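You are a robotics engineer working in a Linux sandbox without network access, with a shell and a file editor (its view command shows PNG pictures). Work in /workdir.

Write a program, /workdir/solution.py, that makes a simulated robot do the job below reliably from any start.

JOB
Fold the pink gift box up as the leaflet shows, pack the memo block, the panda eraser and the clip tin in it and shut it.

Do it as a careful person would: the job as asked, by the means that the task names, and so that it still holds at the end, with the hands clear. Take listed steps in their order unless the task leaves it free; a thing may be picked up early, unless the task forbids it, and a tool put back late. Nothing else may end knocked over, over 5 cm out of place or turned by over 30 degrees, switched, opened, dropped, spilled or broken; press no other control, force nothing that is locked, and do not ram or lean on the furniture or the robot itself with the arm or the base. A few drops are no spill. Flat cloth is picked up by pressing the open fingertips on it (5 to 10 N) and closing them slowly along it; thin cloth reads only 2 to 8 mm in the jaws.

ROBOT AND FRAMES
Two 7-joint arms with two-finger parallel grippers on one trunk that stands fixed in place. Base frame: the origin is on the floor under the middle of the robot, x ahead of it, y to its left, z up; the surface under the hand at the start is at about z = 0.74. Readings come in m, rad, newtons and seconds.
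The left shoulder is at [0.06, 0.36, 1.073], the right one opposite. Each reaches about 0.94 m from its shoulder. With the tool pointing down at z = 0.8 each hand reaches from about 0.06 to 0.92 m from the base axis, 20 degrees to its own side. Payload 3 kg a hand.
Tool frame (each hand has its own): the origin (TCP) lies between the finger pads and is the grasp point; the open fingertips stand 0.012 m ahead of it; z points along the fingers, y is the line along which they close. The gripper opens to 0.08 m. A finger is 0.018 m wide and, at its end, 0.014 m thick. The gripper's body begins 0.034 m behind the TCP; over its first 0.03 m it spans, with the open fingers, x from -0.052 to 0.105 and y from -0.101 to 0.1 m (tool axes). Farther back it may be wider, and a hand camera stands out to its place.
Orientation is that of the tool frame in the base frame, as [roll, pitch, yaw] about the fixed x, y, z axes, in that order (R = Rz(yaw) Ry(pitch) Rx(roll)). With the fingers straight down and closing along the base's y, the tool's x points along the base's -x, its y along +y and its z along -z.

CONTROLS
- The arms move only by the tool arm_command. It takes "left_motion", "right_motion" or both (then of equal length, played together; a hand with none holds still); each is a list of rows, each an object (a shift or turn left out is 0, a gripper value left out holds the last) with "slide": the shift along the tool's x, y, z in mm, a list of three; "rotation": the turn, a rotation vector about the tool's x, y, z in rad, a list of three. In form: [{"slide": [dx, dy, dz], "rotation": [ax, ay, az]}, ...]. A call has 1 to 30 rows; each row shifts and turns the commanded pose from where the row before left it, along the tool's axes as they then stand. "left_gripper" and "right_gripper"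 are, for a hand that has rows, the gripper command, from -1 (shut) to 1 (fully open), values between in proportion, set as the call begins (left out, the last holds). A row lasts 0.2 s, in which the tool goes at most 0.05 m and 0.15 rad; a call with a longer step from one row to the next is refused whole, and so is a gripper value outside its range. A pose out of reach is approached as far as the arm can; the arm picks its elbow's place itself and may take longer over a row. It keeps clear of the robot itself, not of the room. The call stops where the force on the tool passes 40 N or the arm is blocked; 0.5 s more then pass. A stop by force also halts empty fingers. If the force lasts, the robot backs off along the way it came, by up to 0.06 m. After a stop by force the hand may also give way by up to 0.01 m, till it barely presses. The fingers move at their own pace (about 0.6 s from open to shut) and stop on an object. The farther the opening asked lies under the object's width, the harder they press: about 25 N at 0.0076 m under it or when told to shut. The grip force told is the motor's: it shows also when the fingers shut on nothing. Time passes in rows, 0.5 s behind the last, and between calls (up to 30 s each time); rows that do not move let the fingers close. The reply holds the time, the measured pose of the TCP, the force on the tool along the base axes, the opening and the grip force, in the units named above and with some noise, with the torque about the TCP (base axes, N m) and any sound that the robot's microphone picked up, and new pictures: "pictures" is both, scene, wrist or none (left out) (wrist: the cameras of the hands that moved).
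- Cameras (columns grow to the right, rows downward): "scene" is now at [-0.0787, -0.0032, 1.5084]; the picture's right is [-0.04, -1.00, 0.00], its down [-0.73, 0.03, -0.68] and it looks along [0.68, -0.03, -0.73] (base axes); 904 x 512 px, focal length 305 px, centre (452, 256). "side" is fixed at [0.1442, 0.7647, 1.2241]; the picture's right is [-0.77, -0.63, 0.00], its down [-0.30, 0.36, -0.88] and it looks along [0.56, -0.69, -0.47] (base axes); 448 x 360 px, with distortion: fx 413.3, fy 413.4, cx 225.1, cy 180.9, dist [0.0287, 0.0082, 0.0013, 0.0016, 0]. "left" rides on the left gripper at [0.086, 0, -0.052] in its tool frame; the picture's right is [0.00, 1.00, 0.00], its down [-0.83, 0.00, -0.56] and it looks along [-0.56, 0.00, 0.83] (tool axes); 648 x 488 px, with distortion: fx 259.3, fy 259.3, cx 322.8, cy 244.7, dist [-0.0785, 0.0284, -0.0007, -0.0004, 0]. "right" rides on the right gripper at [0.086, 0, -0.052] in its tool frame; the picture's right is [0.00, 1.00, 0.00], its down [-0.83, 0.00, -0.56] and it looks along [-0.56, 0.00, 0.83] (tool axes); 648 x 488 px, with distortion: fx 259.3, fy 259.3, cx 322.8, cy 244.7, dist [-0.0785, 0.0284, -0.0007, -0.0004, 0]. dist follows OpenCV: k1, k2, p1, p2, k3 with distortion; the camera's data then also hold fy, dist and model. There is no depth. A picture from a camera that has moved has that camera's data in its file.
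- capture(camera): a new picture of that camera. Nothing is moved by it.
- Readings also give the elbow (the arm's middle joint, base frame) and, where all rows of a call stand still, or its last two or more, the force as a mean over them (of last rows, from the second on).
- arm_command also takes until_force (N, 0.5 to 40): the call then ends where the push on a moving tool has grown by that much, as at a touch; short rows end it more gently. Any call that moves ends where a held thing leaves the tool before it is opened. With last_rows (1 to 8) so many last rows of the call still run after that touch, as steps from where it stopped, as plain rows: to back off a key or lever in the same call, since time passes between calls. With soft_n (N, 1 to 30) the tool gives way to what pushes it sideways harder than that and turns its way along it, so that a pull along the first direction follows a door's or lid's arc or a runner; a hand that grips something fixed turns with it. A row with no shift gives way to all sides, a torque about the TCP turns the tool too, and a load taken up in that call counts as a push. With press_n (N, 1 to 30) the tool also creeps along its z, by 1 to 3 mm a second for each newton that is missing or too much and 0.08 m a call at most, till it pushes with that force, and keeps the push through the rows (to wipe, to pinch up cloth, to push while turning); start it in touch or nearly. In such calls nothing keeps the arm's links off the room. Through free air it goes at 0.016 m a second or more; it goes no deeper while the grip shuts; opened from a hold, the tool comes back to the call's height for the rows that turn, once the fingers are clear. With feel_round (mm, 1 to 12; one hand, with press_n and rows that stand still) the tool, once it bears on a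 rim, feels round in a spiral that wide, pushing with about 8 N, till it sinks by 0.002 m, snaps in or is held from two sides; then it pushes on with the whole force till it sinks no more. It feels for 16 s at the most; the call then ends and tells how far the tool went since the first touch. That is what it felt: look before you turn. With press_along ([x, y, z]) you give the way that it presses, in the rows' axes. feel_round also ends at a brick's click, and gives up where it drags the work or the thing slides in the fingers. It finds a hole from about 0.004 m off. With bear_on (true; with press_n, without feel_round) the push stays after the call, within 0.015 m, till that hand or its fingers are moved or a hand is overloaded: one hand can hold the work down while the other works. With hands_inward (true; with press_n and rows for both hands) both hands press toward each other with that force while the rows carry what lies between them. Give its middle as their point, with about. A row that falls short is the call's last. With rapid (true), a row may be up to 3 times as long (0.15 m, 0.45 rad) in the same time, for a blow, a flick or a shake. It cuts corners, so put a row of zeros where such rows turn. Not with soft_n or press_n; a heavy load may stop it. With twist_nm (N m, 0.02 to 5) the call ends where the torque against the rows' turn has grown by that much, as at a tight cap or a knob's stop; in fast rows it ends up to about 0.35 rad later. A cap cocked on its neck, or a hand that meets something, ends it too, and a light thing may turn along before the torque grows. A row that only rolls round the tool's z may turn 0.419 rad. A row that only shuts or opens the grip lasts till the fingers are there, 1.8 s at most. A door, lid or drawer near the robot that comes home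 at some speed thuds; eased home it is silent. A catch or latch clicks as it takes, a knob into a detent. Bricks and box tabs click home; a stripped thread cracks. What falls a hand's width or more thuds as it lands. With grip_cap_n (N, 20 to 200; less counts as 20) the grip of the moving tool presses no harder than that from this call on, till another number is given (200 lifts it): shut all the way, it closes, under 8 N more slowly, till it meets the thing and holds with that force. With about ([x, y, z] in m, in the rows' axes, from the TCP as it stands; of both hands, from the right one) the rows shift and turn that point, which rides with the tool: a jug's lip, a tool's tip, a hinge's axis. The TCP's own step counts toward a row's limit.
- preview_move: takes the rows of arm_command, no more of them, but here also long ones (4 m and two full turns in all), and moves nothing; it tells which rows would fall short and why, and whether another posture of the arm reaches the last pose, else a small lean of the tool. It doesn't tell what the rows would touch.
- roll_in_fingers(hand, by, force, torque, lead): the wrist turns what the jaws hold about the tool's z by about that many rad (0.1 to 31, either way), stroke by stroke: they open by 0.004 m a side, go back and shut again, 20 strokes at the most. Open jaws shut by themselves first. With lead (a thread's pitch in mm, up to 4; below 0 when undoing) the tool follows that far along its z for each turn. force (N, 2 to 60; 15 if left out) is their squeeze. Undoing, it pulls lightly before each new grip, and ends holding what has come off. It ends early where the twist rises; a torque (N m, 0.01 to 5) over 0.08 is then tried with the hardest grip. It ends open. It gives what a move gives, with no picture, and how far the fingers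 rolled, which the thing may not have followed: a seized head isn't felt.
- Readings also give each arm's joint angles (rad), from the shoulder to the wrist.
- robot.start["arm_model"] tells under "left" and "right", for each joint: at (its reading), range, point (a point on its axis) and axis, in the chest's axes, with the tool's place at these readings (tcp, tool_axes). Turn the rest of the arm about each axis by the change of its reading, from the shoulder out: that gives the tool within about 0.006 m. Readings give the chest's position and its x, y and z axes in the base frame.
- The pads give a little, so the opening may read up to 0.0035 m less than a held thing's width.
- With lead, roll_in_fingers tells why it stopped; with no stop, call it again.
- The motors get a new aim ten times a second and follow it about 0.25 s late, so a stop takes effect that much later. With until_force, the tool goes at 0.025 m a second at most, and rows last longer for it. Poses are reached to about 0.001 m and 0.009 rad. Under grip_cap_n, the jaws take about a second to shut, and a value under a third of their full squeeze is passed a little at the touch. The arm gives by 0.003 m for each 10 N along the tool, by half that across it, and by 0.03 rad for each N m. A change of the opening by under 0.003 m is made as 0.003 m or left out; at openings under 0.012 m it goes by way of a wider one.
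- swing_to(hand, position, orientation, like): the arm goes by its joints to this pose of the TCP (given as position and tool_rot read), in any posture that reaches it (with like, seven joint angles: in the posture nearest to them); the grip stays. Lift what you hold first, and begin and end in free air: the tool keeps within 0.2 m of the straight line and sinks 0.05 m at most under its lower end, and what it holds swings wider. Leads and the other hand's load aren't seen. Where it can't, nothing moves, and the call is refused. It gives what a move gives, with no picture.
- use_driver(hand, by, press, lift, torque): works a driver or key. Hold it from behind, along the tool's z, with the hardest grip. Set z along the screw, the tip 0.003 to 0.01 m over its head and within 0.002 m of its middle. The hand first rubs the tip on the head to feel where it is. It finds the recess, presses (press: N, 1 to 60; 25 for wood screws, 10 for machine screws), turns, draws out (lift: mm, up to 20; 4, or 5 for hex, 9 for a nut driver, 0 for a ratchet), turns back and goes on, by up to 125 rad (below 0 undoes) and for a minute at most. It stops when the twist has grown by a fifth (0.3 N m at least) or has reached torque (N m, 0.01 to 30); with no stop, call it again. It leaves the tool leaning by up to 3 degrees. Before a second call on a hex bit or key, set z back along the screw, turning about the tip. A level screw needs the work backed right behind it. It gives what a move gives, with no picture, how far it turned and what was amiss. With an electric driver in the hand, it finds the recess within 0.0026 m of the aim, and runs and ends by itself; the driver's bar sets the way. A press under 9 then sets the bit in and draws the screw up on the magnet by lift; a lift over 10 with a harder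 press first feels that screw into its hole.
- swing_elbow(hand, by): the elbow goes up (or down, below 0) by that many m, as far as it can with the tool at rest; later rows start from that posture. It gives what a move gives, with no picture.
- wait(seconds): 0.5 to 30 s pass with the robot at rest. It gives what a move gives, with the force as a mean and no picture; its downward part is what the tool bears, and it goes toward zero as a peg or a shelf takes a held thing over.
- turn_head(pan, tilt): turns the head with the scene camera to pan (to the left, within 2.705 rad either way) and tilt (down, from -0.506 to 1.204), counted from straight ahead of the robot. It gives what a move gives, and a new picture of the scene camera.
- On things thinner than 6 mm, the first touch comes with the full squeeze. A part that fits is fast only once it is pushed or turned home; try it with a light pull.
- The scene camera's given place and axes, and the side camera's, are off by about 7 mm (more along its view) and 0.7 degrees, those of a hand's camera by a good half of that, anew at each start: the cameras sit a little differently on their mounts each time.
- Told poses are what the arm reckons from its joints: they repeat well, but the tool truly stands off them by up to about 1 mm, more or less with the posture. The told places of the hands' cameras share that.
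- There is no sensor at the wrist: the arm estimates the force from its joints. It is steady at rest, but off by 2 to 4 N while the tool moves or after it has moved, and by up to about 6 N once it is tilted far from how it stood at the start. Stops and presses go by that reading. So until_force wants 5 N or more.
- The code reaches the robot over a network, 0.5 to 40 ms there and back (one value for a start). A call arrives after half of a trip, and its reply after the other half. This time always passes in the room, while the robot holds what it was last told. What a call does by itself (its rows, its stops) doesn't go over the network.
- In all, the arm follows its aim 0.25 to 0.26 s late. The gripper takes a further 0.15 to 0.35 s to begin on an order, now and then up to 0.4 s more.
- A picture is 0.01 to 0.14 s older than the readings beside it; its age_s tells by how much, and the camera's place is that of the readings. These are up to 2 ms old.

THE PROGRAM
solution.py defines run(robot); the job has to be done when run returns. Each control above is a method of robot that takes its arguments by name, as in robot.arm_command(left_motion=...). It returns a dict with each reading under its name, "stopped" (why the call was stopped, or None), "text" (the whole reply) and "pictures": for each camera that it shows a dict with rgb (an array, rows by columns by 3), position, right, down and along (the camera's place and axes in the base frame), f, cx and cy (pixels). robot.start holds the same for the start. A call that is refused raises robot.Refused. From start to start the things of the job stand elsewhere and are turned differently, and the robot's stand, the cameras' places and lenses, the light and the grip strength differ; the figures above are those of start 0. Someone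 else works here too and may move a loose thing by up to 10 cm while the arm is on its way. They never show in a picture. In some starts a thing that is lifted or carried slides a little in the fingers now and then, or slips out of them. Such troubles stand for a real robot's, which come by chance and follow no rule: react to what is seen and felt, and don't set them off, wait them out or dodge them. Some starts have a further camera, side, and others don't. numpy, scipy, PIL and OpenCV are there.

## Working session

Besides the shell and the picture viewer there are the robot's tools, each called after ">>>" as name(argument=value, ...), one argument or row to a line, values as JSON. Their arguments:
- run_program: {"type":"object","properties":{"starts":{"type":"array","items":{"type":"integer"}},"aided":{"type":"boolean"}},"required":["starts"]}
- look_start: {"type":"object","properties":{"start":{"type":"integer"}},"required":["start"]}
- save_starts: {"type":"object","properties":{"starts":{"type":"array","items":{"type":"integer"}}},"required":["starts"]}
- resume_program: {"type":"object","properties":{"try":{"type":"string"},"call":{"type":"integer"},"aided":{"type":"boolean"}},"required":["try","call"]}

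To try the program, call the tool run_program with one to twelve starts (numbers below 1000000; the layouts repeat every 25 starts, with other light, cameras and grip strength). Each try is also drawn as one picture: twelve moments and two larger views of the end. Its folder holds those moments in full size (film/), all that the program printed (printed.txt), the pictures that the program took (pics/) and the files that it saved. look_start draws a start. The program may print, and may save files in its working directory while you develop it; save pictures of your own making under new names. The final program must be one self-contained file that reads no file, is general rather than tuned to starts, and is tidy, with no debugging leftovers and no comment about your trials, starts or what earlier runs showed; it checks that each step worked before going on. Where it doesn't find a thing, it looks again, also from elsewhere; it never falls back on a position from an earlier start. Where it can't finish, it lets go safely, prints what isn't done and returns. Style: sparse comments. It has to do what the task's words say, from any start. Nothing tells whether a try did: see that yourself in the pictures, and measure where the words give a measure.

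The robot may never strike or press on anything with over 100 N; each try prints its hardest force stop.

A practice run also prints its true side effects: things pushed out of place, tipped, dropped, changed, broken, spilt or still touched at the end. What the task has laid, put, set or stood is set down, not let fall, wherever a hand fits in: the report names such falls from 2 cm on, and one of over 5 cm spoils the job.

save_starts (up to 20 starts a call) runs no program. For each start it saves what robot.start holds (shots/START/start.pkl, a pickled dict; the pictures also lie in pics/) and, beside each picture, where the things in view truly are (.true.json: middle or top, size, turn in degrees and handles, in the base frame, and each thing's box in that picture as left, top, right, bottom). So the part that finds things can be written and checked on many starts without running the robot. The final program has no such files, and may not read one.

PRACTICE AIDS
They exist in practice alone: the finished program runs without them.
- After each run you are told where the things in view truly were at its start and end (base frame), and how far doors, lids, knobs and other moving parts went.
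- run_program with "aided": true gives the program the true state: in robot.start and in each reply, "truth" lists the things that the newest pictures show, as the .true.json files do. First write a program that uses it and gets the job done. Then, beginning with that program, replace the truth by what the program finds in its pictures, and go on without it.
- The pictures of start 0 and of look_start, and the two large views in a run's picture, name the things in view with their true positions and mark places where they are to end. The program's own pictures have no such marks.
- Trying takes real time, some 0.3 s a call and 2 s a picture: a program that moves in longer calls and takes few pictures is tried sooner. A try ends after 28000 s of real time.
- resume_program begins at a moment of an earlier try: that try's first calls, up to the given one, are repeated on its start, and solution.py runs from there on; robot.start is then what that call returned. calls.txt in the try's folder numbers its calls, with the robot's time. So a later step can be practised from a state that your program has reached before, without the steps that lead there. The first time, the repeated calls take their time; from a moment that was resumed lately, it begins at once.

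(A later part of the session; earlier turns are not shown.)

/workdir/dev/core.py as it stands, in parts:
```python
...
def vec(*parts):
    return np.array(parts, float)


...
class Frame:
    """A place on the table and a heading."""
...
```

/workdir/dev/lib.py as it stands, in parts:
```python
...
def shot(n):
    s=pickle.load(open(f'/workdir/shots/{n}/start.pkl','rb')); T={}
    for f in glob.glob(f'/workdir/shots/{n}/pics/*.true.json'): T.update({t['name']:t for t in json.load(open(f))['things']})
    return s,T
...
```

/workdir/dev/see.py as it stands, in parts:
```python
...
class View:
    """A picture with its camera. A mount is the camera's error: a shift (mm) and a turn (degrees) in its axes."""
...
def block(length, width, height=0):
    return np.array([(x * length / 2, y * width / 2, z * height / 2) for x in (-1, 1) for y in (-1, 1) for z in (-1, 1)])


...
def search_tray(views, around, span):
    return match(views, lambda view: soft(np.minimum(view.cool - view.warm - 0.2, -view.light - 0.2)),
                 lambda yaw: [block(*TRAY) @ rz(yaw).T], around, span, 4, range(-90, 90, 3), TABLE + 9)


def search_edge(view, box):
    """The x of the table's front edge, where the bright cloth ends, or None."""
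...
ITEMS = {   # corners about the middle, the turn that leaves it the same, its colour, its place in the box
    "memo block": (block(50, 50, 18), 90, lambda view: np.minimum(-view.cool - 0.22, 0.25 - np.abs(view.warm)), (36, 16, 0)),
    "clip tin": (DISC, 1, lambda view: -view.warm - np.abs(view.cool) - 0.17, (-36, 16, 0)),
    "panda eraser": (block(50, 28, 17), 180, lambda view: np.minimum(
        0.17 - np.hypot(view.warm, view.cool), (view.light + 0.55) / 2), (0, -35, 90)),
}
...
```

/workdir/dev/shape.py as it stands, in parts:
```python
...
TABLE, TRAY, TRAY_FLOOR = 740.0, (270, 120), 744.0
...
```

```bash
cd /workdir; cat dev/job0.py
```

```text
LEFT, RIGHT = ACROSS["left"], ACROSS["right"]
OTHER = {"left": "right", "right": "left"}
LOOKOUT = {"left": (vec(0, 70, 200), LEFT), "right": (vec(0, -120, 200), RIGHT)}
OVER_LID = vec(0, 280, 200), LEFT
OVER_ALL = vec(0, 240, 300), LEFT
AT_FRONT = vec(0, -190, 170), rx(20) @ RIGHT


class Worker:
    """Keeps track of the box, and moves the hands in its frame."""

    def __init__(self, robot):
        self.robot, self.arms = robot, Arms(robot)
        self.mounts = {camera: np.zeros(6) for camera in ("scene", *HANDS)}
        self.box, self.angles = Frame(600, 100, TABLE, 0), {}
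        self.goal = self.tray = self.edge = None

    def go(self, hand, *poses, **options):
        return self.arms.move(hand, self.box, poses, **options)

    def where(self, hand):
        return self.box.into(self.arms.pose(hand)[0])

    def above(self, hand, height):
        point, rot = self.arms.aim[hand]
        point = self.box.into(point)
        return vec(point[0], point[1], max(height, point[2])), self.box.axes.T @ rot

    def visit(self, hand, point, axes, height=110, **options):
        """Goes up, over and down to a pose."""
        self.arms.let_up(hand)
        over = vec(point[0], point[1], max(height, point[2]))
        self.go(hand, self.above(hand, height), (over, axes), (point, axes), **options)
        if np.linalg.norm(self.where(hand) - point) > 2.5:
            self.arms.settle(hand)
            self.go(hand, (point, axes))

    def view(self, camera):
        return View(camera, self.robot.capture(camera=camera)["pictures"][camera], self.mounts[camera])

    def view_from(self, hand, point, axes):
        self.visit(hand, point, axes, height=min(point[2], 230), opening=80)
        self.arms.wait(0.5)
        return self.view(hand)

    def fit(self, view, ranges):
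        fit = measure(view, self.box, self.angles, ranges)
        if not fit.good:
            rough = self.box
            for span, swing in ((140, 36), (40, 9)):
                rough = search_box([view], rough, self.angles, span, swing)[1]
            fit = measure(view, rough, self.angles, ranges)
        return fit

    def look(self, hand, ranges=None, pose=None):
        """Brings the box's place and angles up to date. Returns how far it had moved."""
        point, axes = pose or LOOKOUT[hand]
        for aside in ((0, 0, 0), (-40, 0, 50), (30, 0, 110)):
            fit = self.fit(self.view_from(hand, point + aside, axes), ranges or {})
            if fit.good:
                moved = fit.box.distance(self.box)
                self.box = fit.box
                self.angles = {name: angle for name, angle in fit.angles.items() if name in self.angles or abs(angle) > 3}
                return moved
        raise Failed("the box can't be made out")

    def angle(self, name):
        return self.angles.get(name, 0)

    def touch(self, hand, point, axes, opening):
        self.visit(hand, point + UP * (TIP + 7), axes, opening=opening)
        self.go(hand, (point + UP * (TIP - 6), axes), step=2.5, until_force=6)

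    def secure(self, hand, point, axes, ranges=None, pose=None, newtons=26, opening=80):
        """One hand holds the card down, and the other looks whether it still lies where it was."""
        for _ in range(3):
            self.touch(hand, point, axes, opening)
            self.arms.bear_on(hand, newtons)
            if self.look(OTHER[hand], ranges, pose) < 14:
                return
            self.visit(hand, *LOOKOUT[hand])
            if self.box.distance(self.goal) > 45:
                self.shift() if self.angle("inner") > 60 else self.lay_out()
        raise Failed("the box doesn't stay put")

    def find_blank(self):
        views = [View(camera, self.robot.start["pictures"][camera], self.mounts[camera]) for camera in (*HANDS, "scene")]
        for lookout in ((480, 150), (600, 300), (480, 0), None):
            score, self.box = search_box(views, Frame(600, 100, TABLE, 0), {}, 400, 90)
            if score > 0.5:
                return views
            if lookout:
                self.arms.move("left", WORLD, [(vec(*lookout, TABLE + 340), ALONG)])
                views = [self.view("left"), self.view("scene")]
        raise Failed("the flat box isn't to be seen")

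    def find_tray(self, views):
        rough = search_tray(sorted(views, key=lambda view: view.camera != "right"), (600, -150), 400)[1]
        for x, y in (rough.origin[:2], (600, -200), (650, -380), (720, -120)):
            self.arms.move("right", WORLD, [(vec(x - 60, min(y, self.box.origin[1] - 260), TABLE + 270), ALONG)])
            self.arms.wait(0.5)
            score, self.tray = search_tray([self.view("right")], (x, y), 200)
            if score > 0.4:
                return
        raise Failed("the tray isn't to be seen")

    def find_edge(self):
        for u, v, height in ((0, 70, 200), (-60, 0, 280), (-100, 60, 330)):
            self.edge = search_edge(self.view_from("left", vec(u, v, height), LEFT), self.box)
            if self.edge:
                return
        raise Failed("the table's edge isn't to be seen")

    def tray_reach(self):
        return self.tray.origin[1] + (block(*TRAY) @ self.tray.axes.T)[:, 1].max()

    def lay_out(self):
        """Slides the box under two fingertips till it lies square where both hands reach it."""
        for _ in range(5):
            way, swing = self.goal.origin - self.box.origin, self.goal.yaw - self.box.yaw
            if np.linalg.norm(way) < 12 and abs(swing) < 8:
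                return
            if np.linalg.norm(way) < 30 and abs(swing) > 8:     # it turns only while it slides
                way = way + 60 * V
            self.touch("left", vec(0, 30, CARD), LEFT, 80)
            grip = self.where("left")
            count = int(np.clip(np.linalg.norm(way) / 5, 8, 27))
            frames = [Frame(*(self.box.origin + 1.1 * way * s), self.box.yaw + np.clip(1.3 * swing, -45, 45) * s * s)
                      for s in np.r_[0, 0, np.linspace(0, 1, count)]]
            self.arms.move("left", WORLD, [(frame.out(grip), frame.axes @ LEFT) for frame in frames], press_n=16)
            self.arms.bearing.add("left")
            point, axes = self.arms.pose("left")
            turned = np.degrees(Rotation.from_matrix(axes @ (self.box.axes @ LEFT).T).as_rotvec()[2])
            self.box = Frame(*(self.box.origin + 0.85 * (point - self.box.out(grip)) * (1, 1, 0)), self.box.yaw + 0.55 * turned)
            self.look("left")
        if self.box.distance(self.goal) > 40:
            raise Failed("the box won't slide into reach")

    def shift(self):
        """Slides the box by its finished front wall."""
        grasp = vec(0, -EAR, 28 + TIP), ALONG
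        for _ in range(3):
            self.visit("right", *grasp, opening=30)
            self.arms.grip("right", 0)
            if 6 < self.arms.opening("right") < 16:
                self.box = self.goal
                self.go("right", grasp, step=12)
            self.arms.grip("right", 30)
            self.go("right", self.above("right", 110))
            self.look("right")
            if self.box.distance(self.goal) < 12:
                return
        raise Failed("the box won't slide")

    def calibrate(self):
        """Finds how the hand cameras sit on their mounts, from turned views of the flat box."""
        for _ in range(3):
            views = [self.view_from("left", *pose) for pose in (
                LOOKOUT["left"], (vec(-10, 80, 260), ALONG), (vec(40, 160, 230), rz(-35) @ LEFT))]
            views += [self.view_from("right", *pose) for pose in (
                (vec(-10, -120, 260), ALONG), (vec(20, -130, 170), rz(25) @ RIGHT), LOOKOUT["right"])]
            fit = Fit(views, self.box, {}, calibrate=HANDS, reaches=(14, 10, 6, 4, 3))
            if all(Fit([view.moved(fit.mounts)], fit.box, {}, reaches=(3,)).share > 0.5 for view in views):
                self.box = fit.box
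                self.mounts.update(fit.mounts)
                return
            self.look("left")
            self.lay_out()
        raise Failed("the views of the box don't agree")
```

```bash
cd /workdir; cat dev/fold.py
```

```text
def pusher(hinge, out, axes):
    """The pose for a fingertip whose leading lower edge is so far out from a crease and so high."""
    k = int(abs(axes[:, 1] @ out) > abs(axes[:, 0] @ out))
    corner = -np.sign(axes[:, k] @ out) * FINGER[k] * axes[:, k] + TIP * axes[:, 2]
    corner = corner + np.sign(-axes[2, 1 - k]) * FINGER[1 - k] * axes[:, 1 - k] * (abs(axes[2, 1 - k]) > 0.02)
    return lambda reach, height: (hinge + out * reach + UP * height - corner, axes)


def by_finger(corner, tilt, opening):
    """The pose, closing along v, that puts the inner corner of the fingertip toward the lid at a (v, z)."""
    axes = rx(tilt) @ ALONG
    return vec(0, *corner) - opening / 2 * axes[:, 1] - TIP * axes[:, 2], axes


def on_inner(front, top, inner, tilt, opening):
    """One fingertip on the inner wall's outer face, with whichever of its corners comes first."""
    slope = front + top + inner
    leading = FINGER[1] * (slope + tilt < 180)
    corner = vec(-END, 1.5) + 1.5 * vec(-sind(slope), -cosd(slope)) - leading * vec(cosd(tilt), sind(tilt))
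    for length, a in ((WALL, front), (ROLL, front + top), (21 + leading, slope)):
        corner += length * vec(-cosd(a), sind(a))
    return by_finger(corner, tilt, opening)


def by_flap(back, flap):
    """The pose that pinches the flap while the lid and the back wall lie in one plane."""
    point = vec(0, END, 1.5) + (WALL + LID) * vec(0, cosd(back), sind(back)) + 28 * vec(0, cosd(back + flap), sind(back + flap))
    return point, rx(back + flap - 90) @ ALONG


def on_lid(wall, lid, length):
    """The left fingertip on the lid's outer face; late in the arc it rolls onto its rear edge."""
    a = wall + lid
    tilt = min(50, 195 - a)
    axes = rx(-tilt) @ LEFT
    rolled = a > 180 - tilt
    length -= 2 * FINGER[0] * rolled
    point = vec(0, END + WALL * cosd(wall) + length * cosd(a) + 1.5 * sind(a),
                1.5 + WALL * sind(wall) + length * sind(a) - 1.5 * cosd(a))
    return point - TIP * axes[:, 2] - (1 if rolled else -1) * FINGER[0] * axes[:, 0], axes


def astride(lid):
    """One left finger on the lid, the other behind the back wall."""
    axes = rx(lid - 98) @ ALONG
    length = 79 * axes[1, 1] / sind(lid) - 2
    point = vec(0, END - length * sind(lid) + 1.5 * cosd(lid), 1.5 + WALL + length * cosd(lid) + 1.5 * sind(lid))
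    return point + 40 * axes[:, 1] - TIP * axes[:, 2], axes


class Folder(Worker):
    """The single strokes. A crease keeps little more than half its bend, so each is bent well past its angle."""

    def pry(self, hand, hinge, out, length, axes, angle=50):
        """Lifts a flat panel by its edge, far enough that it stays off the table."""
        tip, preload = pusher(hinge, out, axes), 5
        self.visit(hand, *tip(length + 7, 6), opening=0)
        self.go(hand, tip(length + 7, -4), step=1.3, until_force=6)
        low = self.where(hand)[2] - tip(0, 0)[0][2]
        self.go(hand, tip(length + 7, low + 0.5))
        self.go(hand, tip(length - 12, low + 0.5), step=2, until_force=6)
        edge = (self.where(hand) - tip(0, 0)[0]) @ out
        self.go(hand, tip(edge + 2, low + 0.5), tip(edge + 2, low - 0.7), tip(edge - preload, low - 0.7), step=1.8)
        for part in np.array_split(np.linspace(0, angle, 13)[1:], 3):
            self.go(hand, *[tip(edge - preload - length * (1 - cosd(a)), low + length * sind(a)) for a in part],
                    step=0.09 * length)
        self.arms.wait(1)
        self.go(hand, tip(length + 8, 0.55 * length), step=8)

    def bend(self, hand, hinge, out, length, axes, angle, dwell):
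        tip, below = pusher(hinge, out, axes), 9

        def on(a):
            radius, drop = (length, below) if a <= 90 else (length - below, 0)
            return tip(radius * cosd(a) + 1.5 * sind(a) - 3, 1.5 - 1.5 * cosd(a) + radius * sind(a) - drop)

        self.visit(hand, *tip(length + 6, on(18)[0][2] - tip(0, 0)[0][2]), opening=0)
        for part in np.array_split(np.linspace(18, angle, 18), 2):
            self.go(hand, *[on(a) for a in part], step=7)
        self.arms.wait(dwell)
        self.go(hand, on((angle + 95) / 2), on(95), tip(22, length - below), step=15)

    def tuck_ear(self, hand, side, end, axes):
        """Ploughs an ear round with one finger while the other backs the side wall."""
        def at(inward, along, opening):
            return vec(side * (SIDE - inward + opening / 2), end * (EAR + along + FINGER[0]), 30 + TIP), axes

        wide = 34
        self.visit(hand, *at(-32, 36, wide), opening=wide)
        self.go(hand, at(-14, 36, wide), at(4, 32, wide), at(16, 20, wide), step=7)
        self.go(hand, at(22, 4, wide), at(22, -12, wide), step=7)
        self.go(hand, at(20, -24, 22), at(18, -38, 20), step=4, opening=20)
        self.arms.wait(5)
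        self.go(hand, at(19, -20, 20), at(19, 12, 20), step=8)

    def roll_in(self, bias):
        """One finger tips the inner wall over and down while the other keeps the front wall upright.

        Returns False if it jams."""
        hand, wide = "right", 34
        front, top, inner = map(self.angle, ("front", "top", "inner"))
        lean = max(top + inner, 70)
        states = [*np.linspace((front, top, inner, 25), (90, top, inner, 32), 6),
                  *np.linspace((90, top, inner, 32), (90, lean - inner, inner, 36), 7)[1:]]
        way_in = [on_inner(*state, wide) for state in states]
        outside = way_in[0][0] - 25 * V, way_in[0][1]

        def upright(tilt, z, opening):
            return by_finger((-END - 0.7 + bias + opening * cosd(tilt), z + opening * sind(tilt)), tilt, opening)

        self.visit(hand, *outside, height=130, opening=wide)
        self.go(hand, *[pose for pose, state in zip(way_in, states) if state[:3].sum() <= 161], step=4)
        for opening, poses in ((wide, ((36, 41), (30, 40), (24, 39))), (wide, ((16, 38), (8, 37), (0, 35))),
                               (wide, ((0, 24),)), (31, ((0, 12),)), (31, ((0, 6),))):
            self.go(hand, *[upright(*pose, opening) for pose in poses], step=2.5, opening=opening, until_force=18)
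            if self.arms.force(hand)[2] > 16:
                self.go(hand, upright(24, 39, wide), upright(36, 43, wide), outside, step=6, opening=wide)
                return False
        return True

    def pinch_front(self, tilt):
        """Squeezes the two walls together and rocks the tabs into their slots. Returns whether they clicked."""
        hand, heard = "right", len(self.arms.sounds)
        for _ in range(2):
            self.go(hand, (vec(0, -73, 6 + TIP), ALONG), step=2, opening=0)
        for a in range(5, tilt + 1, 5):
            self.go(hand, (vec(0, -END - 1.5, 8) + rx(a) @ vec(0, 10.5 - 0.28 * a, TIP), rx(a) @ ALONG), step=1)
            self.arms.wait(0.5)
        self.go(hand, (vec(0, -EAR, 7 + TIP), ALONG), step=1)
        self.arms.wait(1)
        self.go(hand, (vec(0, -76, 8 + TIP), ALONG), step=2, opening=31)
        self.arms.wait(1)
        return any("click" in sound for sound in self.arms.sounds[heard:])

    def raise_back(self):
        """Swings the back wall up by the flap, and gives the flap its bend again on the way back."""
        hand = "left"
        point, axes = by_flap(0, 70)
        self.visit(hand, point + 20 * UP, axes, height=150, opening=40)
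        self.go(hand, (point, axes), step=5)
        self.arms.grip(hand, 0)
        if self.arms.opening(hand) > 0.8:
            for part in np.array_split(np.linspace((0, 70), (92, 44), 25)[1:], 3):
                self.go(hand, *[by_flap(*state) for state in part], step=8, carrying=True)
            self.arms.wait(4)
            self.go(hand, *[by_flap(*state) for state in np.linspace((92, 44), (42, 98), 14)[1:]], step=8, carrying=True)
            self.arms.wait(2)
        self.arms.grip(hand, 40)
        point, axes = self.above(hand, 0)
        self.go(hand, (point - 45 * axes[:, 2], axes), step=8)

    def swing_lid(self):
        hand = "left"
        self.visit(hand, *on_lid(25, 0, 215), height=260, opening=0)
        self.go(hand, on_lid(25, 0, 130))
        self.go(hand, *[on_lid(a, 0, 128 + a / 30) for a in (45, 60, 75, 90)], step=15)
        self.go(hand, *[on_lid(90, a, 131 + a / 25) for a in (10, 20, 30, 38)], step=10)
        self.go("right", (vec(0, -130, 70), rx(35) @ RIGHT), (vec(0, -170, 110), rx(45) @ RIGHT), opening=40)
        self.go(hand, *[on_lid(90, a, 133) for a in (48, 58, 65, 73)], step=6)

    def tuck(self, extra):
        """The left hand takes lid and back wall between its fingers, the right pushes the flap in."""
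        def at(v, z, tilt=45):
            return vec(0, v, z), rx(tilt) @ RIGHT

        self.go("right", at(-85, 156, 35), at(-53.5, 136, 35), opening=40)
        self.go("right", at(-54, 109, 35), step=8)
        self.go("left", self.above("left", 150))
        self.box = Frame(*self.box.out(9 * V), self.box.yaw)       # the push on the flap takes the box back so far
        point, axes = astride(70)
        self.go("left", (point + vec(0, 30, 70), axes), (point + vec(0, 5, 15), axes), opening=80)
        self.go("left", (point, axes), step=6)
        self.go("right", at(-71, 139, 35), at(-117, 154, 35), at(-108, 119), at(-99, 109))
        self.go("right", at(-98, 96), at(-95, 84), step=4)
        self.go("right", at(-90, 81), at(-84, 79), at(-76.5 + extra, 77), step=2.5)
        for lid, v, z in ((73, -77, 75), (76, -77.5, 73), (79, -78, 71)):
            self.go("right", at(v + extra, z), step=4)
            self.go("left", astride(lid), step=4)
        self.go("right", at(-95, 76), at(-170, 110), step=15)
        self.go("left", *[astride(lid) for lid in (82, 85, 88, 90, 92, 93)], step=2, until_force=12)
        self.arms.wait(3)
        point, axes = astride(90)
        self.go("left", (point + vec(0, 4, 5), axes), (point + vec(0, 4, 15), axes), (point + vec(0, 4, 100), axes), step=10)
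```

```bash
cd /workdir; cat dev/pack.py dev/job1.py dev/dbg.py dev/p.py; cat dev/lg.sh dev/v.py dev/lib.py
```

```text
class Packer(Folder):
    CARRY = WALL + 36       # the TCP's height with an item in the hand

    def __init__(self, robot):
        super().__init__(robot)
        self.items = {}

    def floor(self, place):
        if (np.abs(self.box.into(place.origin)[:2]) < (SIDE, END)).all():
            return TABLE + CARD
        return TRAY_FLOOR if (np.abs(self.tray.into(place.origin)[:2]) < vec(*TRAY) / 2).all() else TABLE

    def sight(self, view, name, around, span):
        score, place = search_item(view, name, around.origin, span, self.floor(around))
        if self.floor(place) != self.floor(around):
            score, place = search_item(view, name, place.origin, 10, self.floor(place))
        if score > (0.7 if name == "memo block" else 0.45):      # the cloth has yellow prints
            self.items[name] = place
            return place

    def over(self, place, height):
        """The right hand's pose over a place, in the box's frame."""
        return self.box.into(place.origin + UP * height), rz(place.yaw - self.box.yaw) @ ALONG

    def survey(self, name):
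        """Looks for an item where it was last, then over the tray, the box and the table around."""
        middle = (self.box.origin + self.tray.origin) / 2
        spots = [self.items.get(name, self.tray).origin, self.tray.origin, self.box.origin, middle,
                 middle + vec(130, 0, 0), self.tray.origin - vec(0, 160, 0), middle - vec(130, 0, 0)]
        for spot in spots:
            around = Frame(*spot, 0)
            view = self.view_from("right", *self.over(Frame(*(spot - 30 * U), 0), 230))
            for other in ITEMS:
                if other != name:
                    self.sight(view, other, around, 200)
            place = self.sight(view, name, around, 200)
            if place:
                return place
        raise Failed(f"the {name} isn't to be seen")

    def grasp_on(self, name, place):
        """The grasp, as a frame whose y the jaws close along, that leaves the fingers most room."""
        period = ITEMS[name][1]

        def room(yaw):
            tips = [place.origin + rz(yaw) @ (s * 42 * V) for s in (1, -1)]
            gaps = [np.linalg.norm(tip - other.origin) - 42 for tip in tips
                    for key, other in self.items.items() if key != name]
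            if self.floor(place) == TABLE + CARD:
                gaps += [(vec(SIDE - 25, END - 28) - np.abs(self.box.into(tip)[:2])).min() + 8 for tip in tips]
            return min(gaps + [12]) - abs(yaw - 40) / 20

        yaws = place.yaw + 90 + max(period, 15) * np.arange(-24, 25)
        return Frame(*place.origin[:2], self.floor(place), max(yaws[(yaws >= -50) & (yaws < 130)], key=room))

    def pick(self, name):
        """Returns whether the item hangs in the right hand."""
        hand, place = "right", self.survey(name)
        for _ in range(3):
            grasp = self.grasp_on(name, place)
            seen = self.sight(self.view_from(hand, *self.over(grasp, 100)), name, place, 60)
            if seen is None:
                return False
            place, steady = seen, np.linalg.norm(seen.origin - place.origin) < 12
            if steady:
                break
        grasp = self.grasp_on(name, place)
        self.go(hand, self.over(grasp, 85), self.over(grasp, TIP + 32), opening=70)
        if self.go(hand, self.over(grasp, TIP + 7), step=4, until_force=7):
            self.arms.grip(hand, 0)
            if self.holding():
                self.go(hand, self.above(hand, self.CARRY), step=15, carrying=True)
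                return self.holding()
        self.arms.grip(hand, 70)
        self.go(hand, self.above(hand, self.CARRY))
        return False

    def holding(self):
        return 44 < self.arms.opening("right") < 54

    def put(self, name):
        hand, (u, v, yaw) = "right", ITEMS[name][3]
        axes = rz(yaw) @ ALONG
        self.go(hand, (vec(u, v, self.CARRY), axes), step=20, carrying=True)
        if self.holding():
            self.go(hand, (vec(u, v, TIP + 30), axes), step=5, until_force=6, carrying=True)
            if self.where(hand)[2] < TIP + 33:
                self.go(hand, (vec(u, v, TIP + 5), axes), step=2, until_force=5, carrying=True)
        self.arms.grip(hand, 62)
        self.go(hand, self.above(hand, self.CARRY), step=20)
        self.items[name] = Frame(*self.box.out(vec(u, v, 0)), 0)

    def packed(self, name):
        place = self.items[name]
        corners = np.array([self.box.into(place.out(corner)) for corner in ITEMS[name][0]])
        return (np.abs(corners[:, 0]) < 80).all() and (np.abs(corners[:, 1] - 6) < 68).all()

    def pack(self, name):
        for _ in range(6):
            if self.pick(name):
                self.put(name)
            self.survey(name)
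            if self.packed(name):
                return
        raise Failed(f"the {name} isn't in the box")


class Job(Packer):
    def prepare(self):
        self.find_tray(self.find_blank())
        self.look("left")
        self.find_edge()
        x = np.clip(560, self.edge + 62, self.edge + 100)      # the near panels jut over the edge
        self.goal = Frame(x, max(180, self.tray_reach() + 222), TABLE, 0)
        self.lay_out()
        self.calibrate()

    def fold_sides(self):
        ranges = {side: (0, 99) for side in SIDES.values()}
        for _ in range(3):
            flat = [s for s, side in SIDES.items() if self.angle(side) < 12]
            if flat:
                self.secure("right", vec(10, -66, CARD), rx(18) @ RIGHT)
            for s in flat:
                self.pry("left", vec(s * SIDE, 55, 0), s * U, WALL, LEFT)
                self.angles[SIDES[s]] = 21
            self.secure("right", vec(10, -160, CARD), RIGHT, ranges)
            if min(map(self.angle, ranges)) < 12:
                continue
            for s in (-1, 1):
                if self.angle(SIDES[s]) < 80:
                    self.bend("left", vec(s * SIDE, 0, 0), s * U, WALL, LEFT, 158, 6)
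                    self.angles[SIDES[s]] = 86
            self.look("left", ranges)
            if min(map(self.angle, ranges)) >= 80:
                return
        raise Failed("the side walls don't stand")

    def fold_ears(self, end):
        hand, axes = ("left", LEFT) if end > 0 else ("right", rx(12) @ RIGHT)
        ears = {f"{side} {ENDS[end]} ear": s for s, side in SIDES.items()}
        if end < 0:
            self.secure("left", vec(10, 170, CARD), LEFT)
        for _ in range(3):
            for ear, s in ears.items():
                if self.angle(ear) < 70:
                    self.tuck_ear(hand, s, end, axes)
                    self.angles[ear] = 91
            self.look(hand, {ear: (-12, 108) for ear in ears})
            if min(map(self.angle, ears)) >= 70:
                return
        raise Failed("the ears don't stay in")

    def raise_front(self):
        for _ in range(4):
            if self.angle("front") < 16:
                self.secure("left", vec(0, 45, CARD), rx(-12) @ ALONG, pose=(vec(0, -150, 200), RIGHT), opening=0)
                self.pry("right", vec(0, -END, 0), -V, FRONT, ALONG, 52)
                self.angles["front"] = 22
            self.secure("left", vec(10, 190, CARD), LEFT, {"front": (0, 60)}, newtons=22)
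            if self.angle("front") >= 16:
                self.bend("right", vec(0, -END, 0), -V, FRONT, ALONG, 92, 2)
                self.angles.update(front=48, top=4, inner=1)
                self.look("right", {"front": (0, 75), "top": (0, 60)})
                if self.angle("front") > 38:
                    return
        raise Failed("the front wall doesn't come up")

    def roll_front(self):
        for bias in (0, 2, -1, 3):
            rolled = self.roll_in(bias)
            clicked = rolled and any(self.pinch_front(tilt) for tilt in (15, 20, 25))
            self.go("right", self.above("right", 110), step=15)
            self.angles.update({"front": 89, "top": 83, "inner": 97} if clicked else {"front": 50, "top": 50, "inner": 10})
            self.look("right", {"front": (30, 96), **({} if clicked else {"top": (0, 90), "inner": (0, 75)})})
            if clicked and self.angle("front") > 80:
                return
            self.secure("left", vec(10, 190, CARD), LEFT, newtons=22)
        raise Failed("the tabs aren't in their slots")

    def fold_lid(self):
        """Creases the wings and the flap while the lid still lies flat and can be held down."""
        y = max(80, self.tray_reach() + 110)
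        furthest = min(600, 60 + np.sqrt(840 ** 2 - (y + 535) ** 2))
        self.goal = Frame(np.clip(furthest, self.edge + 45, self.edge + 100), y, TABLE, 0)
        self.visit("left", *OVER_LID)
        self.shift()
        wings = {f"{side} wing": s for s, side in SIDES.items()}
        ranges = {name: (0, 99) for name in (*wings, "flap")}
        hinge = vec(0, END + WALL + LID, 0)
        self.secure("right", vec(0, 165, CARD), rx(18) @ RIGHT, pose=OVER_LID, newtons=28, opening=30)
        for attempt in range(4):
            for wing, s in wings.items():
                if self.angle(wing) < 12:
                    self.pry("left", vec(s * LID_SIDE, 260, 0), s * U, WING, rx(-10) @ LEFT)
                if self.angle(wing) < 86:
                    self.bend("left", vec(s * LID_SIDE, 260, 0), s * U, WING, rx(-10) @ LEFT, 154 + 3 * attempt, 5)
                    self.angles[wing] = 88
            if self.angle("flap") < 12:
                self.pry("left", hinge + 50 * U, V, FLAP, ALONG)
            if self.angle("flap") < 45:
                self.bend("left", hinge, V, FLAP, LEFT, 98, 2)
                self.angles["flap"] = 56
            self.look("left", ranges, OVER_LID)
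            if min(map(self.angle, wings)) >= 86 and self.angle("flap") >= 45:
                return
        raise Failed("the lid's wings and flap don't stay up")

    def hold_front(self):
        self.secure("right", vec(0, -86, WALL + 4), rx(35) @ RIGHT, pose=OVER_ALL, newtons=18, opening=60)

    def fold_back(self):
        for _ in range(3):
            self.hold_front()
            self.raise_back()
            self.angles.update(back=32, lid=4)
            self.look("left", {"back": (0, 72), "lid": (0, 45)}, OVER_ALL)
            if self.angle("back") + self.angle("lid") / 2 > 25:
                return
        raise Failed("the back wall stays flat")

    def shut(self):
        self.goal = Frame(max(self.box.origin[0], self.edge + 100), max(self.box.origin[1], self.tray_reach() + 140), TABLE, 0)
        if self.box.distance(self.goal) > 12:
            self.shift()
        for extra in (0, 3, 5, 2):
            self.hold_front()
            self.swing_lid()
            self.box = Frame(*self.box.out(-20 * V), self.box.yaw)
            self.angles.update(back=89, lid=68)
            self.look("right", {"lid": (45, 90)}, AT_FRONT)
            self.tuck(extra)
            self.visit("left", *OVER_ALL)
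            self.arms.wait(3)
            self.angles.update(back=88, lid=93, flap=86)
            self.look("right", {"lid": (0, 99)}, AT_FRONT)
            if self.angle("back") + self.angle("lid") > 174:
                return
        raise Failed("the lid doesn't stay shut")

np.set_printoptions(precision=1,suppress=True,linewidth=200)
import pickle, time as _t
LOG=open('log.txt','w')
def log(*a): print(*a,file=LOG,flush=True)
def say(*a): print(*a); log(*a)
def tname(n):
    n=n.replace('far ','right ').replace('near ','left ')
    return {'far':'right side','near':'left side','front':'front wall','back':'back wall','top':'wall top','inner':'inner wall','flap':'lid flap','right wing':'right lid wing','left wing':'left lid wing'}.get(n,n)
class Spy:
    def __init__(s,robot):
        s.r=robot; s.start=robot.start; s.Refused=robot.Refused; s.T={}; s.last={}; s.n=0; s.hard=0; s.seen=set(); s.job=None; s.upd(robot.start); s.time=0
    def upd(s,r):
        s.now={t['name'].replace('pink gift box ',''):t for t in r.get('truth') or []}
        s.T.update(s.now); s.time=r.get('time',s.__dict__.get('time',0))
    def changed(s,n,v):
        if abs(s.last.get(n,0)-v)<0.7: return False
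        s.last[n]=v; return True
    def angles(s):
        return ' '.join(''.join(w[0] for w in n.split())+'=%.0f'%t['now'] for n,t in s.now.items() if 'now' in t and s.changed(n,t['now']))
    def __getattr__(s,name):
        def call(**a):
            r=getattr(s.r,name)(**a); s.n+=1; s.upd(r)
            if name!='arm_command': log(s.n,name,a.get('camera',''),s.angles(),*re.findall('heard.*',r.get('text',''))); return r
            if 'passed its limit' in r['text']:
                s.hard+=1; say('HARD at call',s.n)
                if s.hard>4: raise SystemExit('hard stops')
            extra=' '.join(l for l in r['text'].split('\n') if not l.startswith(('time','chest','head pan','stops so')) and 'joints allow' not in l and 'still pressing' not in l and 'mean force' not in l and l.split(':')[0] not in s.start)
            if 'as much as was asked' in extra: extra='TOUCH'
            elif extra in s.seen: extra=extra[:25]
            s.seen.add(extra)
            F=s.job.box; b=s.now.get('pink gift box')
            for h in HANDS:
                if h+'_motion' in a:
                    q=1000*vec(*r[h+'_position']); Q=Rotation.from_euler('xyz',r[h+'_tool_rot']).as_matrix(); p,R=s.job.arms.aim[h]; e=F.axes.T@(q-p); ea=np.degrees(Rotation.from_matrix(R.T@Q).magnitude())
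                    log(s.n,h[0],F.into(q).round(1),'e%s'%e if abs(e).max()>1.5 else '','ea%.0f'%ea if ea>1.5 else '','F',(F.axes.T@vec(*r[h+'_force'])).round().astype(int),'w%.0f'%(1000*r[h+'_gripper_width'])+('/%.0fN'%r[h+'_gripper_force'] if r[h+'_gripper_force']>2 else ''),'|o%.0f'%np.linalg.norm(r[HANDS[h=='left']+'_force']),b and F.into(vec(*b['centre'])*1000).round().astype(int),b and '%.0f'%(b['yaw']-F.yaw),b and b['tilt'] or '',s.angles(),extra[:260])
            return r
        return call
    def true_frame(s):
        K={'pink gift box':(0,0),'right side':(91.5,0),'left side':(-91.5,0),'front wall':(0,-81.6),'back wall':(0,81.6)}
        g=lambda n:abs(s.now[n]['now'])<1 if n in s.now else False
        if g('back wall'): K['lid']=(0,130.6)
        if g('back wall') and g('lid'): K['lid flap']=(0,283.6)
        if g('front wall'): K['wall top']=(0,-130.5)
        P=[(K[n],(t.get('pivot') or t['centre'])[:2]) for n,t in s.now.items() if n in K]
        if len(P)<2: return None
        a=np.array([p[0] for p in P],float); b=1000*np.array([p[1] for p in P])
        a0,b0=a.mean(0),b.mean(0); za=(a-a0)@[1,1j]; zb=(b-b0)@[1,1j]; yaw=np.degrees(np.angle((zb*za.conj()).sum()))
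        return Frame(*(b0-rz(yaw)[:2,:2]@a0),740,yaw)
class DJob(Job):
    def __init__(s,robot):
        s.spy=Spy(robot); s.spy.job=s; super().__init__(s.spy); s.k=0
    def view(s,camera):
        v=super().view(camera); s.k+=1; t=s.spy.true_frame()
        pic={k:x for k,x in v.picture.items() if k!='rgb'}; pic['png']=cv2.imencode('.png',v.picture['rgb'])[1]
        pickle.dump(dict(camera=camera,pic=pic,mount=v.mount,box=(*s.box.origin,s.box.yaw),angles=s.angles,true=t and (*t.origin,t.yaw),truth=s.spy.now,call=s.spy.n,stage=getattr(s,'stage',''),mounts=s.mounts),open('v%03d.pkl'%s.k,'wb'))
        return v
    def fit(s,view,loose):
        f=super().fit(view,loose); t=s.spy.true_frame()
        log('FIT v%d'%s.k,view.camera,'good' if f.good else 'BAD',f.matched,'%.2f'%f.share,'at',f.box.origin[:2],'%.1f'%f.box.yaw,'doubt',f.doubt[:3],t and 'err %s %.1f'%(t.into(f.box.origin)[:2],f.box.yaw-t.yaw),' '.join('%s=%.0f(%s)'%(n,f.angles[n],s.spy.now.get(tname(n),{}).get('now')) for n in loose))
        return f
    def sight(s,view,name,around,span):
        p=super().sight(view,name,around,span); t=s.spy.now.get(name)
        log('ITEM v%d'%s.k,name,p and p.origin[:2],t and 'true %s z%.0f tilt %s'%(vec(*t['centre'][:2])*1000,t['centre'][2]*1000,t['tilt']),p and t and 'dyaw %.0f'%((p.yaw-t['yaw']+45)%90-45)); return p
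    def calibrate(s):
        super().calibrate(); t=s.spy.true_frame()
        log('CAL',s.mounts['left'].round(2).tolist(),s.mounts['right'].round(2).tolist(),t and 'err %s %.1f'%(t.into(s.box.origin)[:2],s.box.yaw-t.yaw))
    def do(s,name,*a):
        s.stage=name; log('STAGE',name,a,'call',s.spy.n,'t=%.0f'%s.spy.time); getattr(s,name)(*a); log('DONE',name,'edge',s.edge,'goal',s.goal.origin[:2],'tray',s.tray_reach())
        pickle.dump(dict(box=(*s.box.origin,s.box.yaw),angles=s.angles,mounts=s.mounts,edge=s.edge,tray=s.tray and (*s.tray.origin,s.tray.yaw),goal=s.goal and (*s.goal.origin,s.goal.yaw),bearing=s.arms.bearing,items={k:(*p.origin,p.yaw) for k,p in s.items.items()}),open('state%03d.pkl'%s.spy.n,'wb'))

STAGES=[('prepare',),('fold_sides',),('fold_ears',1),('fold_ears',-1),('raise_front',),('roll_front',),('fold_lid',),('fold_back',),*[('pack',n) for n in ITEMS],('shut',)]
def run(robot):
    j=DJob(robot)
    try:
        for s in STAGES: j.do(*s)
        say('all done')
    except Failed as e: say('FAILED in',j.stage,e,'call',j.spy.n)
#!/bin/sh
# lg.sh run from to [width]
awk -v a=$2 -v b=$3 '{ if ($1 ~ /^[0-9]+$/) n=$1; if (n>=a && n<=b && $2!="capture" && !($2=="wait" && NF==2)) print }' /workdir/runs/*$1/log.txt | sed 's/  */ /g; s/\[ /[/g; s/ \]/]/g; s/(the readings.*//' | cut -c1-${4:-170}
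import sys
exec(open('/workdir/dev/lib.py').read())
ims=[]; sc=float(sys.argv[2])
for a in sys.argv[3:]:
    run,k=a.split(':'); d=load(run,int(k)); v=d['view']
    f=Fit([v],d['box'],d['angles'],{n:6 for n in PANELS if n in d['angles'] or PANELS[n][0] in d['angles']})
    im=draw(v,f,0,2)[-int(2*v.size[1]):]; im=cv2.resize(im,None,fx=sc/2,fy=sc/2,interpolation=cv2.INTER_AREA); cv2.putText(im,a+' %.2f'%f.share,(3,14),0,.5,(255,0,0),1); ims.append(im)
h=min(i.shape[0] for i in ims); sheet([i[:h] for i in ims],int(sys.argv[1]))
import pickle,json,glob,time
for f in ('core','shape','see'): exec(open(f'/workdir/dev/{f}.py').read())
np.set_printoptions(precision=2,suppress=True,linewidth=200)
def shot(n):
    s=pickle.load(open(f'/workdir/shots/{n}/start.pkl','rb')); T={}
    for f in glob.glob(f'/workdir/shots/{n}/pics/*.true.json'): T.update({t['name']:t for t in json.load(open(f))['things']})
    return s,T
def draw(view,fit,k=0,sc=1):
    im=cv2.resize(view.picture['rgb'][...,::-1].copy(),None,fx=sc,fy=sc,interpolation=cv2.INTER_CUBIC)
    v=view.moved(fit.mounts)
    for g in v.project(placed(fit.box,folded(fit.angles),EDGE_NAMES,EDGE_POINTS+1.5*UP)): cv2.circle(im,tuple(np.round((g+.5)*sc-.5).astype(int).tolist()),1,(255,0,0),-1)
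    o=sum(len(p[0]) for p in fit.pairs[:k])
    for g,e in zip(fit.pairs[k][3],fit.miss[o:]): cv2.circle(im,tuple(np.round((g+.5)*sc-.5).astype(int).tolist()),2,(0,255,0) if abs(e)<1.5 else (0,0,255),-1)
    return cv2.rotate(im,cv2.ROTATE_180)
def load(run,k):
    d=pickle.load(open(glob.glob(f'/workdir/runs/*{run}*/v{k:03d}.pkl')[0],'rb')); p=dict(d['pic']); p['rgb']=cv2.imdecode(p.pop('png'),1)
    d['view']=View(d['camera'],p,d['mount']); d['box']=Frame(*d['box']); d['true']=d['true'] and Frame(*d['true']); return d
def sheet(ims,cols):
    while len(ims)%cols: ims.append(ims[0]*0)
    cv2.imwrite('/workdir/pics/a.png',np.vstack([np.hstack(ims[i:i+cols]) for i in range(0,len(ims),cols)]))
```

```bash
cd /workdir; cat dev/t5.py; cat > dev/t9.py <<'E'
exec(open('/workdir/dev/lib.py').read())
for n in range(25):
    s,T=shot(n); b=T['pink gift box']; t=[v for k,v in T.items() if 'tray' in k][0]
    tr=Frame(*(1000*vec(*t['centre'])),t['yaw']); reach=tr.origin[1]+(block(*TRAY)@tr.axes.T)[:,1].max()
    views=[View(c,s['pictures'][c],np.zeros(6)) for c in ('scene',)]
    B=Frame(*(1000*vec(*b['centre'])),b['yaw'])
    print(n,'box',B.origin[:2].round(),'%.0f'%B.yaw,'edge',search_edge(views[0],B),'tray',tr.origin[:2].round(),'%.0f'%tr.yaw,'reach %.0f'%reach,[int(np.hypot(1000*T[k]['centre'][0]-60,1000*T[k]['centre'][1]+360)) for k in ITEMS], 'side' in s['pictures'])
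E
python3 dev/t9.py; ls runs | tail -20
```

```text
exec(open('/workdir/dev/lib.py').read())
for n in range(25):
    s,T=shot(n); t0=time.time()
    V_={c:View(c,p,np.zeros(6)) for c,p in s['pictures'].items()}
    vs=[V_[c] for c in('left','right','scene')]
    sc,box=search_box(vs,Frame(600,100,740,0),{},400,75); b=T['pink gift box']; t1=time.time()
    st,tray=search_tray(vs[::-1][1:]+vs[2:],(600,-150),400); t2=time.time()
    mid=np.mean([T[k]['centre'] for k in ITEMS],0)*1000
    o='%d box %.2f %s %.0f tray %.2f %s'%(n,sc,(box.origin-np.array(b['centre'])*1000)[:2].round(),box.yaw-b['yaw'],st,(tray.origin-mid)[:2].round())
    for k in ITEMS:
        q,f=search_item(V_['right'],k,tray.origin,220,744); P=ITEMS[k][1]
        o+=' | %.2f %s %.0f'%(q,(f.origin-np.array(T[k]['centre'])*1000)[:2].round(),(f.yaw-T[k]['yaw']+P/2)%P-P/2)
    print(o,'%.1f %.1f %.1f'%(t1-t0,t2-t1,time.time()-t2))
0 box [591. 111.] -13 edge 438.0 tray [ 670. -157.] 19 reach -56 [635, 723, 555] True
1 box [642. 247.] -5 edge 500.0 tray [650. -72.] -168 reach 15 [664, 579, 742] True
037_start0
038_start0
039_start0
040_start0
041_start27
041_start32
041_start37
041_start41
041_start44
041_start46
042_start0
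042_start12
042_start16
042_start19
042_start2
042_start7
043_start19
043_start23
043_start4
043_start7Traceback (most recent call last):
  File "/workdir/dev/t9.py", line 3, in <module>
    s,T=shot(n); b=T['pink gift box']; t=[v for k,v in T.items() if 'tray' in k][0]
                                         ~~~~~~~~~~~~~~~~~~~~~~~~~~~~~~~~~~~~~~~^^^
IndexError: list index out of range
```

```bash
cd /workdir; grep -n "STAGE\|DONE" runs/042_start7/log.txt; dev/lg.sh 042_start7 48 90 150
```

```text
1:STAGE prepare () call 0 t=0
39:DONE prepare edge 358.0 goal [533. 180.] tray -113.60550122155234
40:STAGE fold_sides () call 34 t=46
48 l [132.8 55.4 50.5] e[2. 0.4 0.5] F [4 3 3] w0/29N |o27 [-1 1 1] 1 rs=52 
50 l [161.6 54.6 37.8] F [0 0 2] w0/29N |o28 [-1 1 1] 1 rs=25 
51 l [-161.5 54.8 18.4] F [-1 -1 3] w0/29N |o29 [-1 1 1] 1 
52 l [-161.7 53.8 12.7] e[-0.7 -1.2 5.] F [0 -1 3] w0/29N |o26 [-1 1 1] 1 TOUCH
53 l [-160.6 55.1 12.7] F [-1 0 3] w0/29N |o26 [-1 1 1] 1 
54 l [-154. 56. 12.9] e[-12. 1. -0.3] F [0 -1 2] w0/30N |o26 [0 1 1] 1 TOUCH
HARD at call 55
55 l [-152.8 54. 12.7] e[-3.8 -1. 0.7] F [-1 1 3] w0/29N |o4 [1 1 1] -0 stopped in row 7 (left hand): the force on the tool passed its limit at 40 N 
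56 l [-146.6 55. 26.7] F [1 -1 2] w0 |o4 [6 0 1] -1 
57 l [-140.7 55.2 39.2] F [-1 0 1] w0 |o4 [6 0 1] -1 
58 l [-131. 55.5 49.6] F [-1 0 3] w0 |o4 [6 0 1] -1 
60 l [-161.9 55.3 38.2] F [-1 0 3] w0 |o3 [6 0 1] -1 
61 r [12. -65. 40.8] e[1.2 0.6 23.8] F [1 0 2] w80 |o3 [6 0 1] -1 
62 r [10.5 -160. 23.] F [0 0 1] w80 |o4 [6 0 1] -1 
63 r [10.4 -159.6 15.3] e[0.4 0.4 6.6] F [-1 0 2] w80 |o3 [6 0 2] -1 TOUCH
64 r [11.2 -159.1 15.2] F [-6 -4 25] w80 |o3 [6 1 2] -1 
65 l [0.5 71.3 199.6] F [0 -1 4] w80 |o28 [6 1 2] -1 
FIT v12 left good 151 0.82 at [536.9 181.5] -1.8 doubt [0.3 0.3 0.1] err [0.6 -0.1] 0.0 far=18(24.5) near=0(0.0)
68 r [5.7 -160.4 28.3] e[-1.1 -0.4 13.1] F [0 -1 0] w80 |o3 [-1 0 2] -0 
69 r [9.4 -66. 21.9] F [0 0 0] w80 |o3 [-1 0 2] -0 
70 r [10.7 -66.1 17.7] e[0.7 -0.1 9.] F [-1 1 1] w80 |o3 [-1 0 1] -0 TOUCH
71 r [11.1 -65.5 17.2] F [-6 -3 26] w80 |o3 [0 0 1] -0 
72 l [0.1 71.2 199.4] F [-1 -1 2] w80 |o26 [0 0 1] -0 
FIT v13 left good 142 0.76 at [537.1 181.8] -1.7 doubt [0.4 0.3 0.1] err [0.4 -0.4] 0.1 
75 l [-161.4 54.8 17.] F [-1 1 2] w0/30N |o26 [0 0 1] -0 
76 l [-161.2 55.2 12.8] e[-0.2 0.2 5.1] F [1 0 2] w0/30N |o26 [0 0 1] -0 TOUCH
77 l [-161.2 55.2 12.9] F [1 0 2] w0/30N |o26 [0 0 1] -0 
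78 l [-153.6 55.2 12.8] e[-11.6 0.2 -0.5] F [0 0 3] w0/30N |o26 [0 0 1] -0 TOUCH
79 l [-152.3 55.1 12.4] e[-3.7 0.1 0.3] F [-10 1 9] w0/29N |o25 [1 1 1] -0 
80 l [-149.1 55.5 24.9] e[-2.6 0.5 -2.] F [-6 4 -1] w0/29N |o26 [3 1 3] -0 1 fw=1 ls=12 bw=-1 
81 l [-143.2 56. 38.] e[-2.7 1. -1.7] F [-7 2 1] w0/30N |o26 [4 1 3] -1 1 fw=2 ls=27 lfe=1 
HARD at call 82
82 l [-140.2 55.2 40.6] e[-9.1 0.2 -9.7] F [0 0 2] w0/30N |o4 [3 1 1] -1 fw=1 ls=7 bw=-0 stopped in row 3 (right hand): the force on the tool passed i
84 l [-162.6 54.6 38.4] F [0 1 4] w0/29N |o4 [3 1 1] -1 
85 r [14.5 -65.5 41.4] e[3.6 0.3 24.2] F [1 -1 2] w80 |o4 [3 1 2] -1 
86 r [9.3 -159.6 22.7] F [-1 -1 -1] w80 |o3 [3 1 2] -1 
87 r [9.6 -158.9 15.3] e[-0.4 1.1 6.6] F [1 -2 1] w80 |o2 [4 1 2] -1 fw=-0 TOUCH
88 r [10.3 -158.5 15.] F [-7 -8 26] w80 |o3 [4 2 2] -0 
89 l [-1.5 69. 200.1] e[-1.5 -1. 0.1] F [-1 1 2] w80 |o27 [5 2 2] -0 
```

```bash
cd /workdir; cat > dev/t9.py <<'E'
exec(open('/workdir/dev/lib.py').read())
for n in range(25):
    s,T=shot(n); b=T['pink gift box']
    V_={c:View(c,p,np.zeros(6)) for c,p in s['pictures'].items()}
    st,tr=search_tray([V_['right'],V_['left'],V_['scene']],(600,-150),400); reach=tr.origin[1]+(block(*TRAY)@tr.axes.T)[:,1].max()
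    B=Frame(*(1000*vec(*b['centre'])),b['yaw'])
    print(n,'box',B.origin[:2].round(),'%.0f'%B.yaw,'edge',search_edge(V_['scene'],B),'tray',tr.origin[:2].round(),'%.0f'%tr.yaw,'reach %.0f'%reach,[int(np.hypot(1000*T[k]['centre'][0]-60,1000*T[k]['centre'][1]+360)) for k in ITEMS], 'side' in s['pictures'], list(T)[16:] if n<3 else '')
E
python3 dev/t9.py
```

```text
0 box [591. 111.] -13 edge 438.0 tray [ 668. -154.] 18 reach -55 [635, 723, 555] True []
1 box [642. 247.] -5 edge 500.0 tray [648. -74.] 12 reach 13 [664, 579, 742] True []
2 box [626. 138.] -12 edge 448.0 tray [ 776. -130.] 15 reach -37 [752, 840, 672] True []
3 box [645. 308.] 28 edge 446.0 tray [ 736. -126.] -15 reach -33 [708, 783, 642] True 
4 box [549. 138.] -31 edge 404.0 tray [ 644. -178.] -36 reach -50 [607, 662, 564] True 
5 box [594.  60.] 28 edge 456.0 tray [ 660. -314.] -42 reach -179 [596, 661, 543] True 
6 box [614.  86.] -1 edge 436.0 tray [ 652. -274.] 66 reach -126 [600, 649, 564] True 
7 box [514.  95.] -2 edge 354.0 tray [ 508. -218.] 21 reach -114 [478, 390, 557] True 
8 box [676.  68.] 8 edge 440.0 tray [ 600. -290.] -60 reach -143 [544, 582, 520] True 
9 box [707. 237.] -5 edge 494.0 tray [ 672. -138.] 45 reach -0 [663, 584, 738] True 
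10 box [653. 103.] 32 edge 506.0 tray [ 700. -250.] -6 reach -176 [641, 725, 564] True 
11 box [497.  73.] -23 edge 348.0 tray [ 568. -302.] -30 reach -183 [497, 569, 436] True 
12 box [719. 289.] 9 edge 468.0 tray [ 764. -122.] -57 reach 24 [742, 724, 767] True 
13 box [655. 239.] 17 edge 438.0 tray [ 720. -134.] 63 reach 14 [699, 765, 644] True 
14 box [647. 138.] -6 edge 494.0 tray [ 644. -222.] -90 reach -87 [600, 623, 590] True 
15 box [573. -25.] 5 edge 394.0 tray [ 612. -338.] -27 reach -223 [541, 620, 472] True 
16 box [675.  45.] 33 edge 496.0 tray [ 704. -234.] 6 reach -160 [652, 739, 572] True 
17 box [603. 114.] 11 edge 388.0 tray [ 664. -274.] -51 reach -131 [610, 658, 574] True 
18 box [647. 168.] -10 edge 458.0 tray [ 560. -166.] 78 reach -21 [530, 581, 494] True 
19 box [635. 186.] 14 edge 412.0 tray [ 728. -178.] 84 reach -37 [699, 670, 732] True 
20 box [603. 234.] 3 edge 376.0 tray [548. -86.] -15 reach 7 [555, 620, 501] True 
21 box [710. 210.] -13 edge 480.0 tray [748. -66.] 6 reach 8 [741, 826, 666] True 
22 box [589. 139.] 22 edge 398.0 tray [ 548. -230.] -87 reach -92 [502, 491, 526] True 
23 box [714. 175.] 25 edge 530.0 tray [ 720. -170.] 60 reach -23 [696, 637, 755] True 
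24 box [642. 156.] -13 edge 440.0 tray [ 668. -222.] 45 reach -84 [631, 559, 700] True 
```

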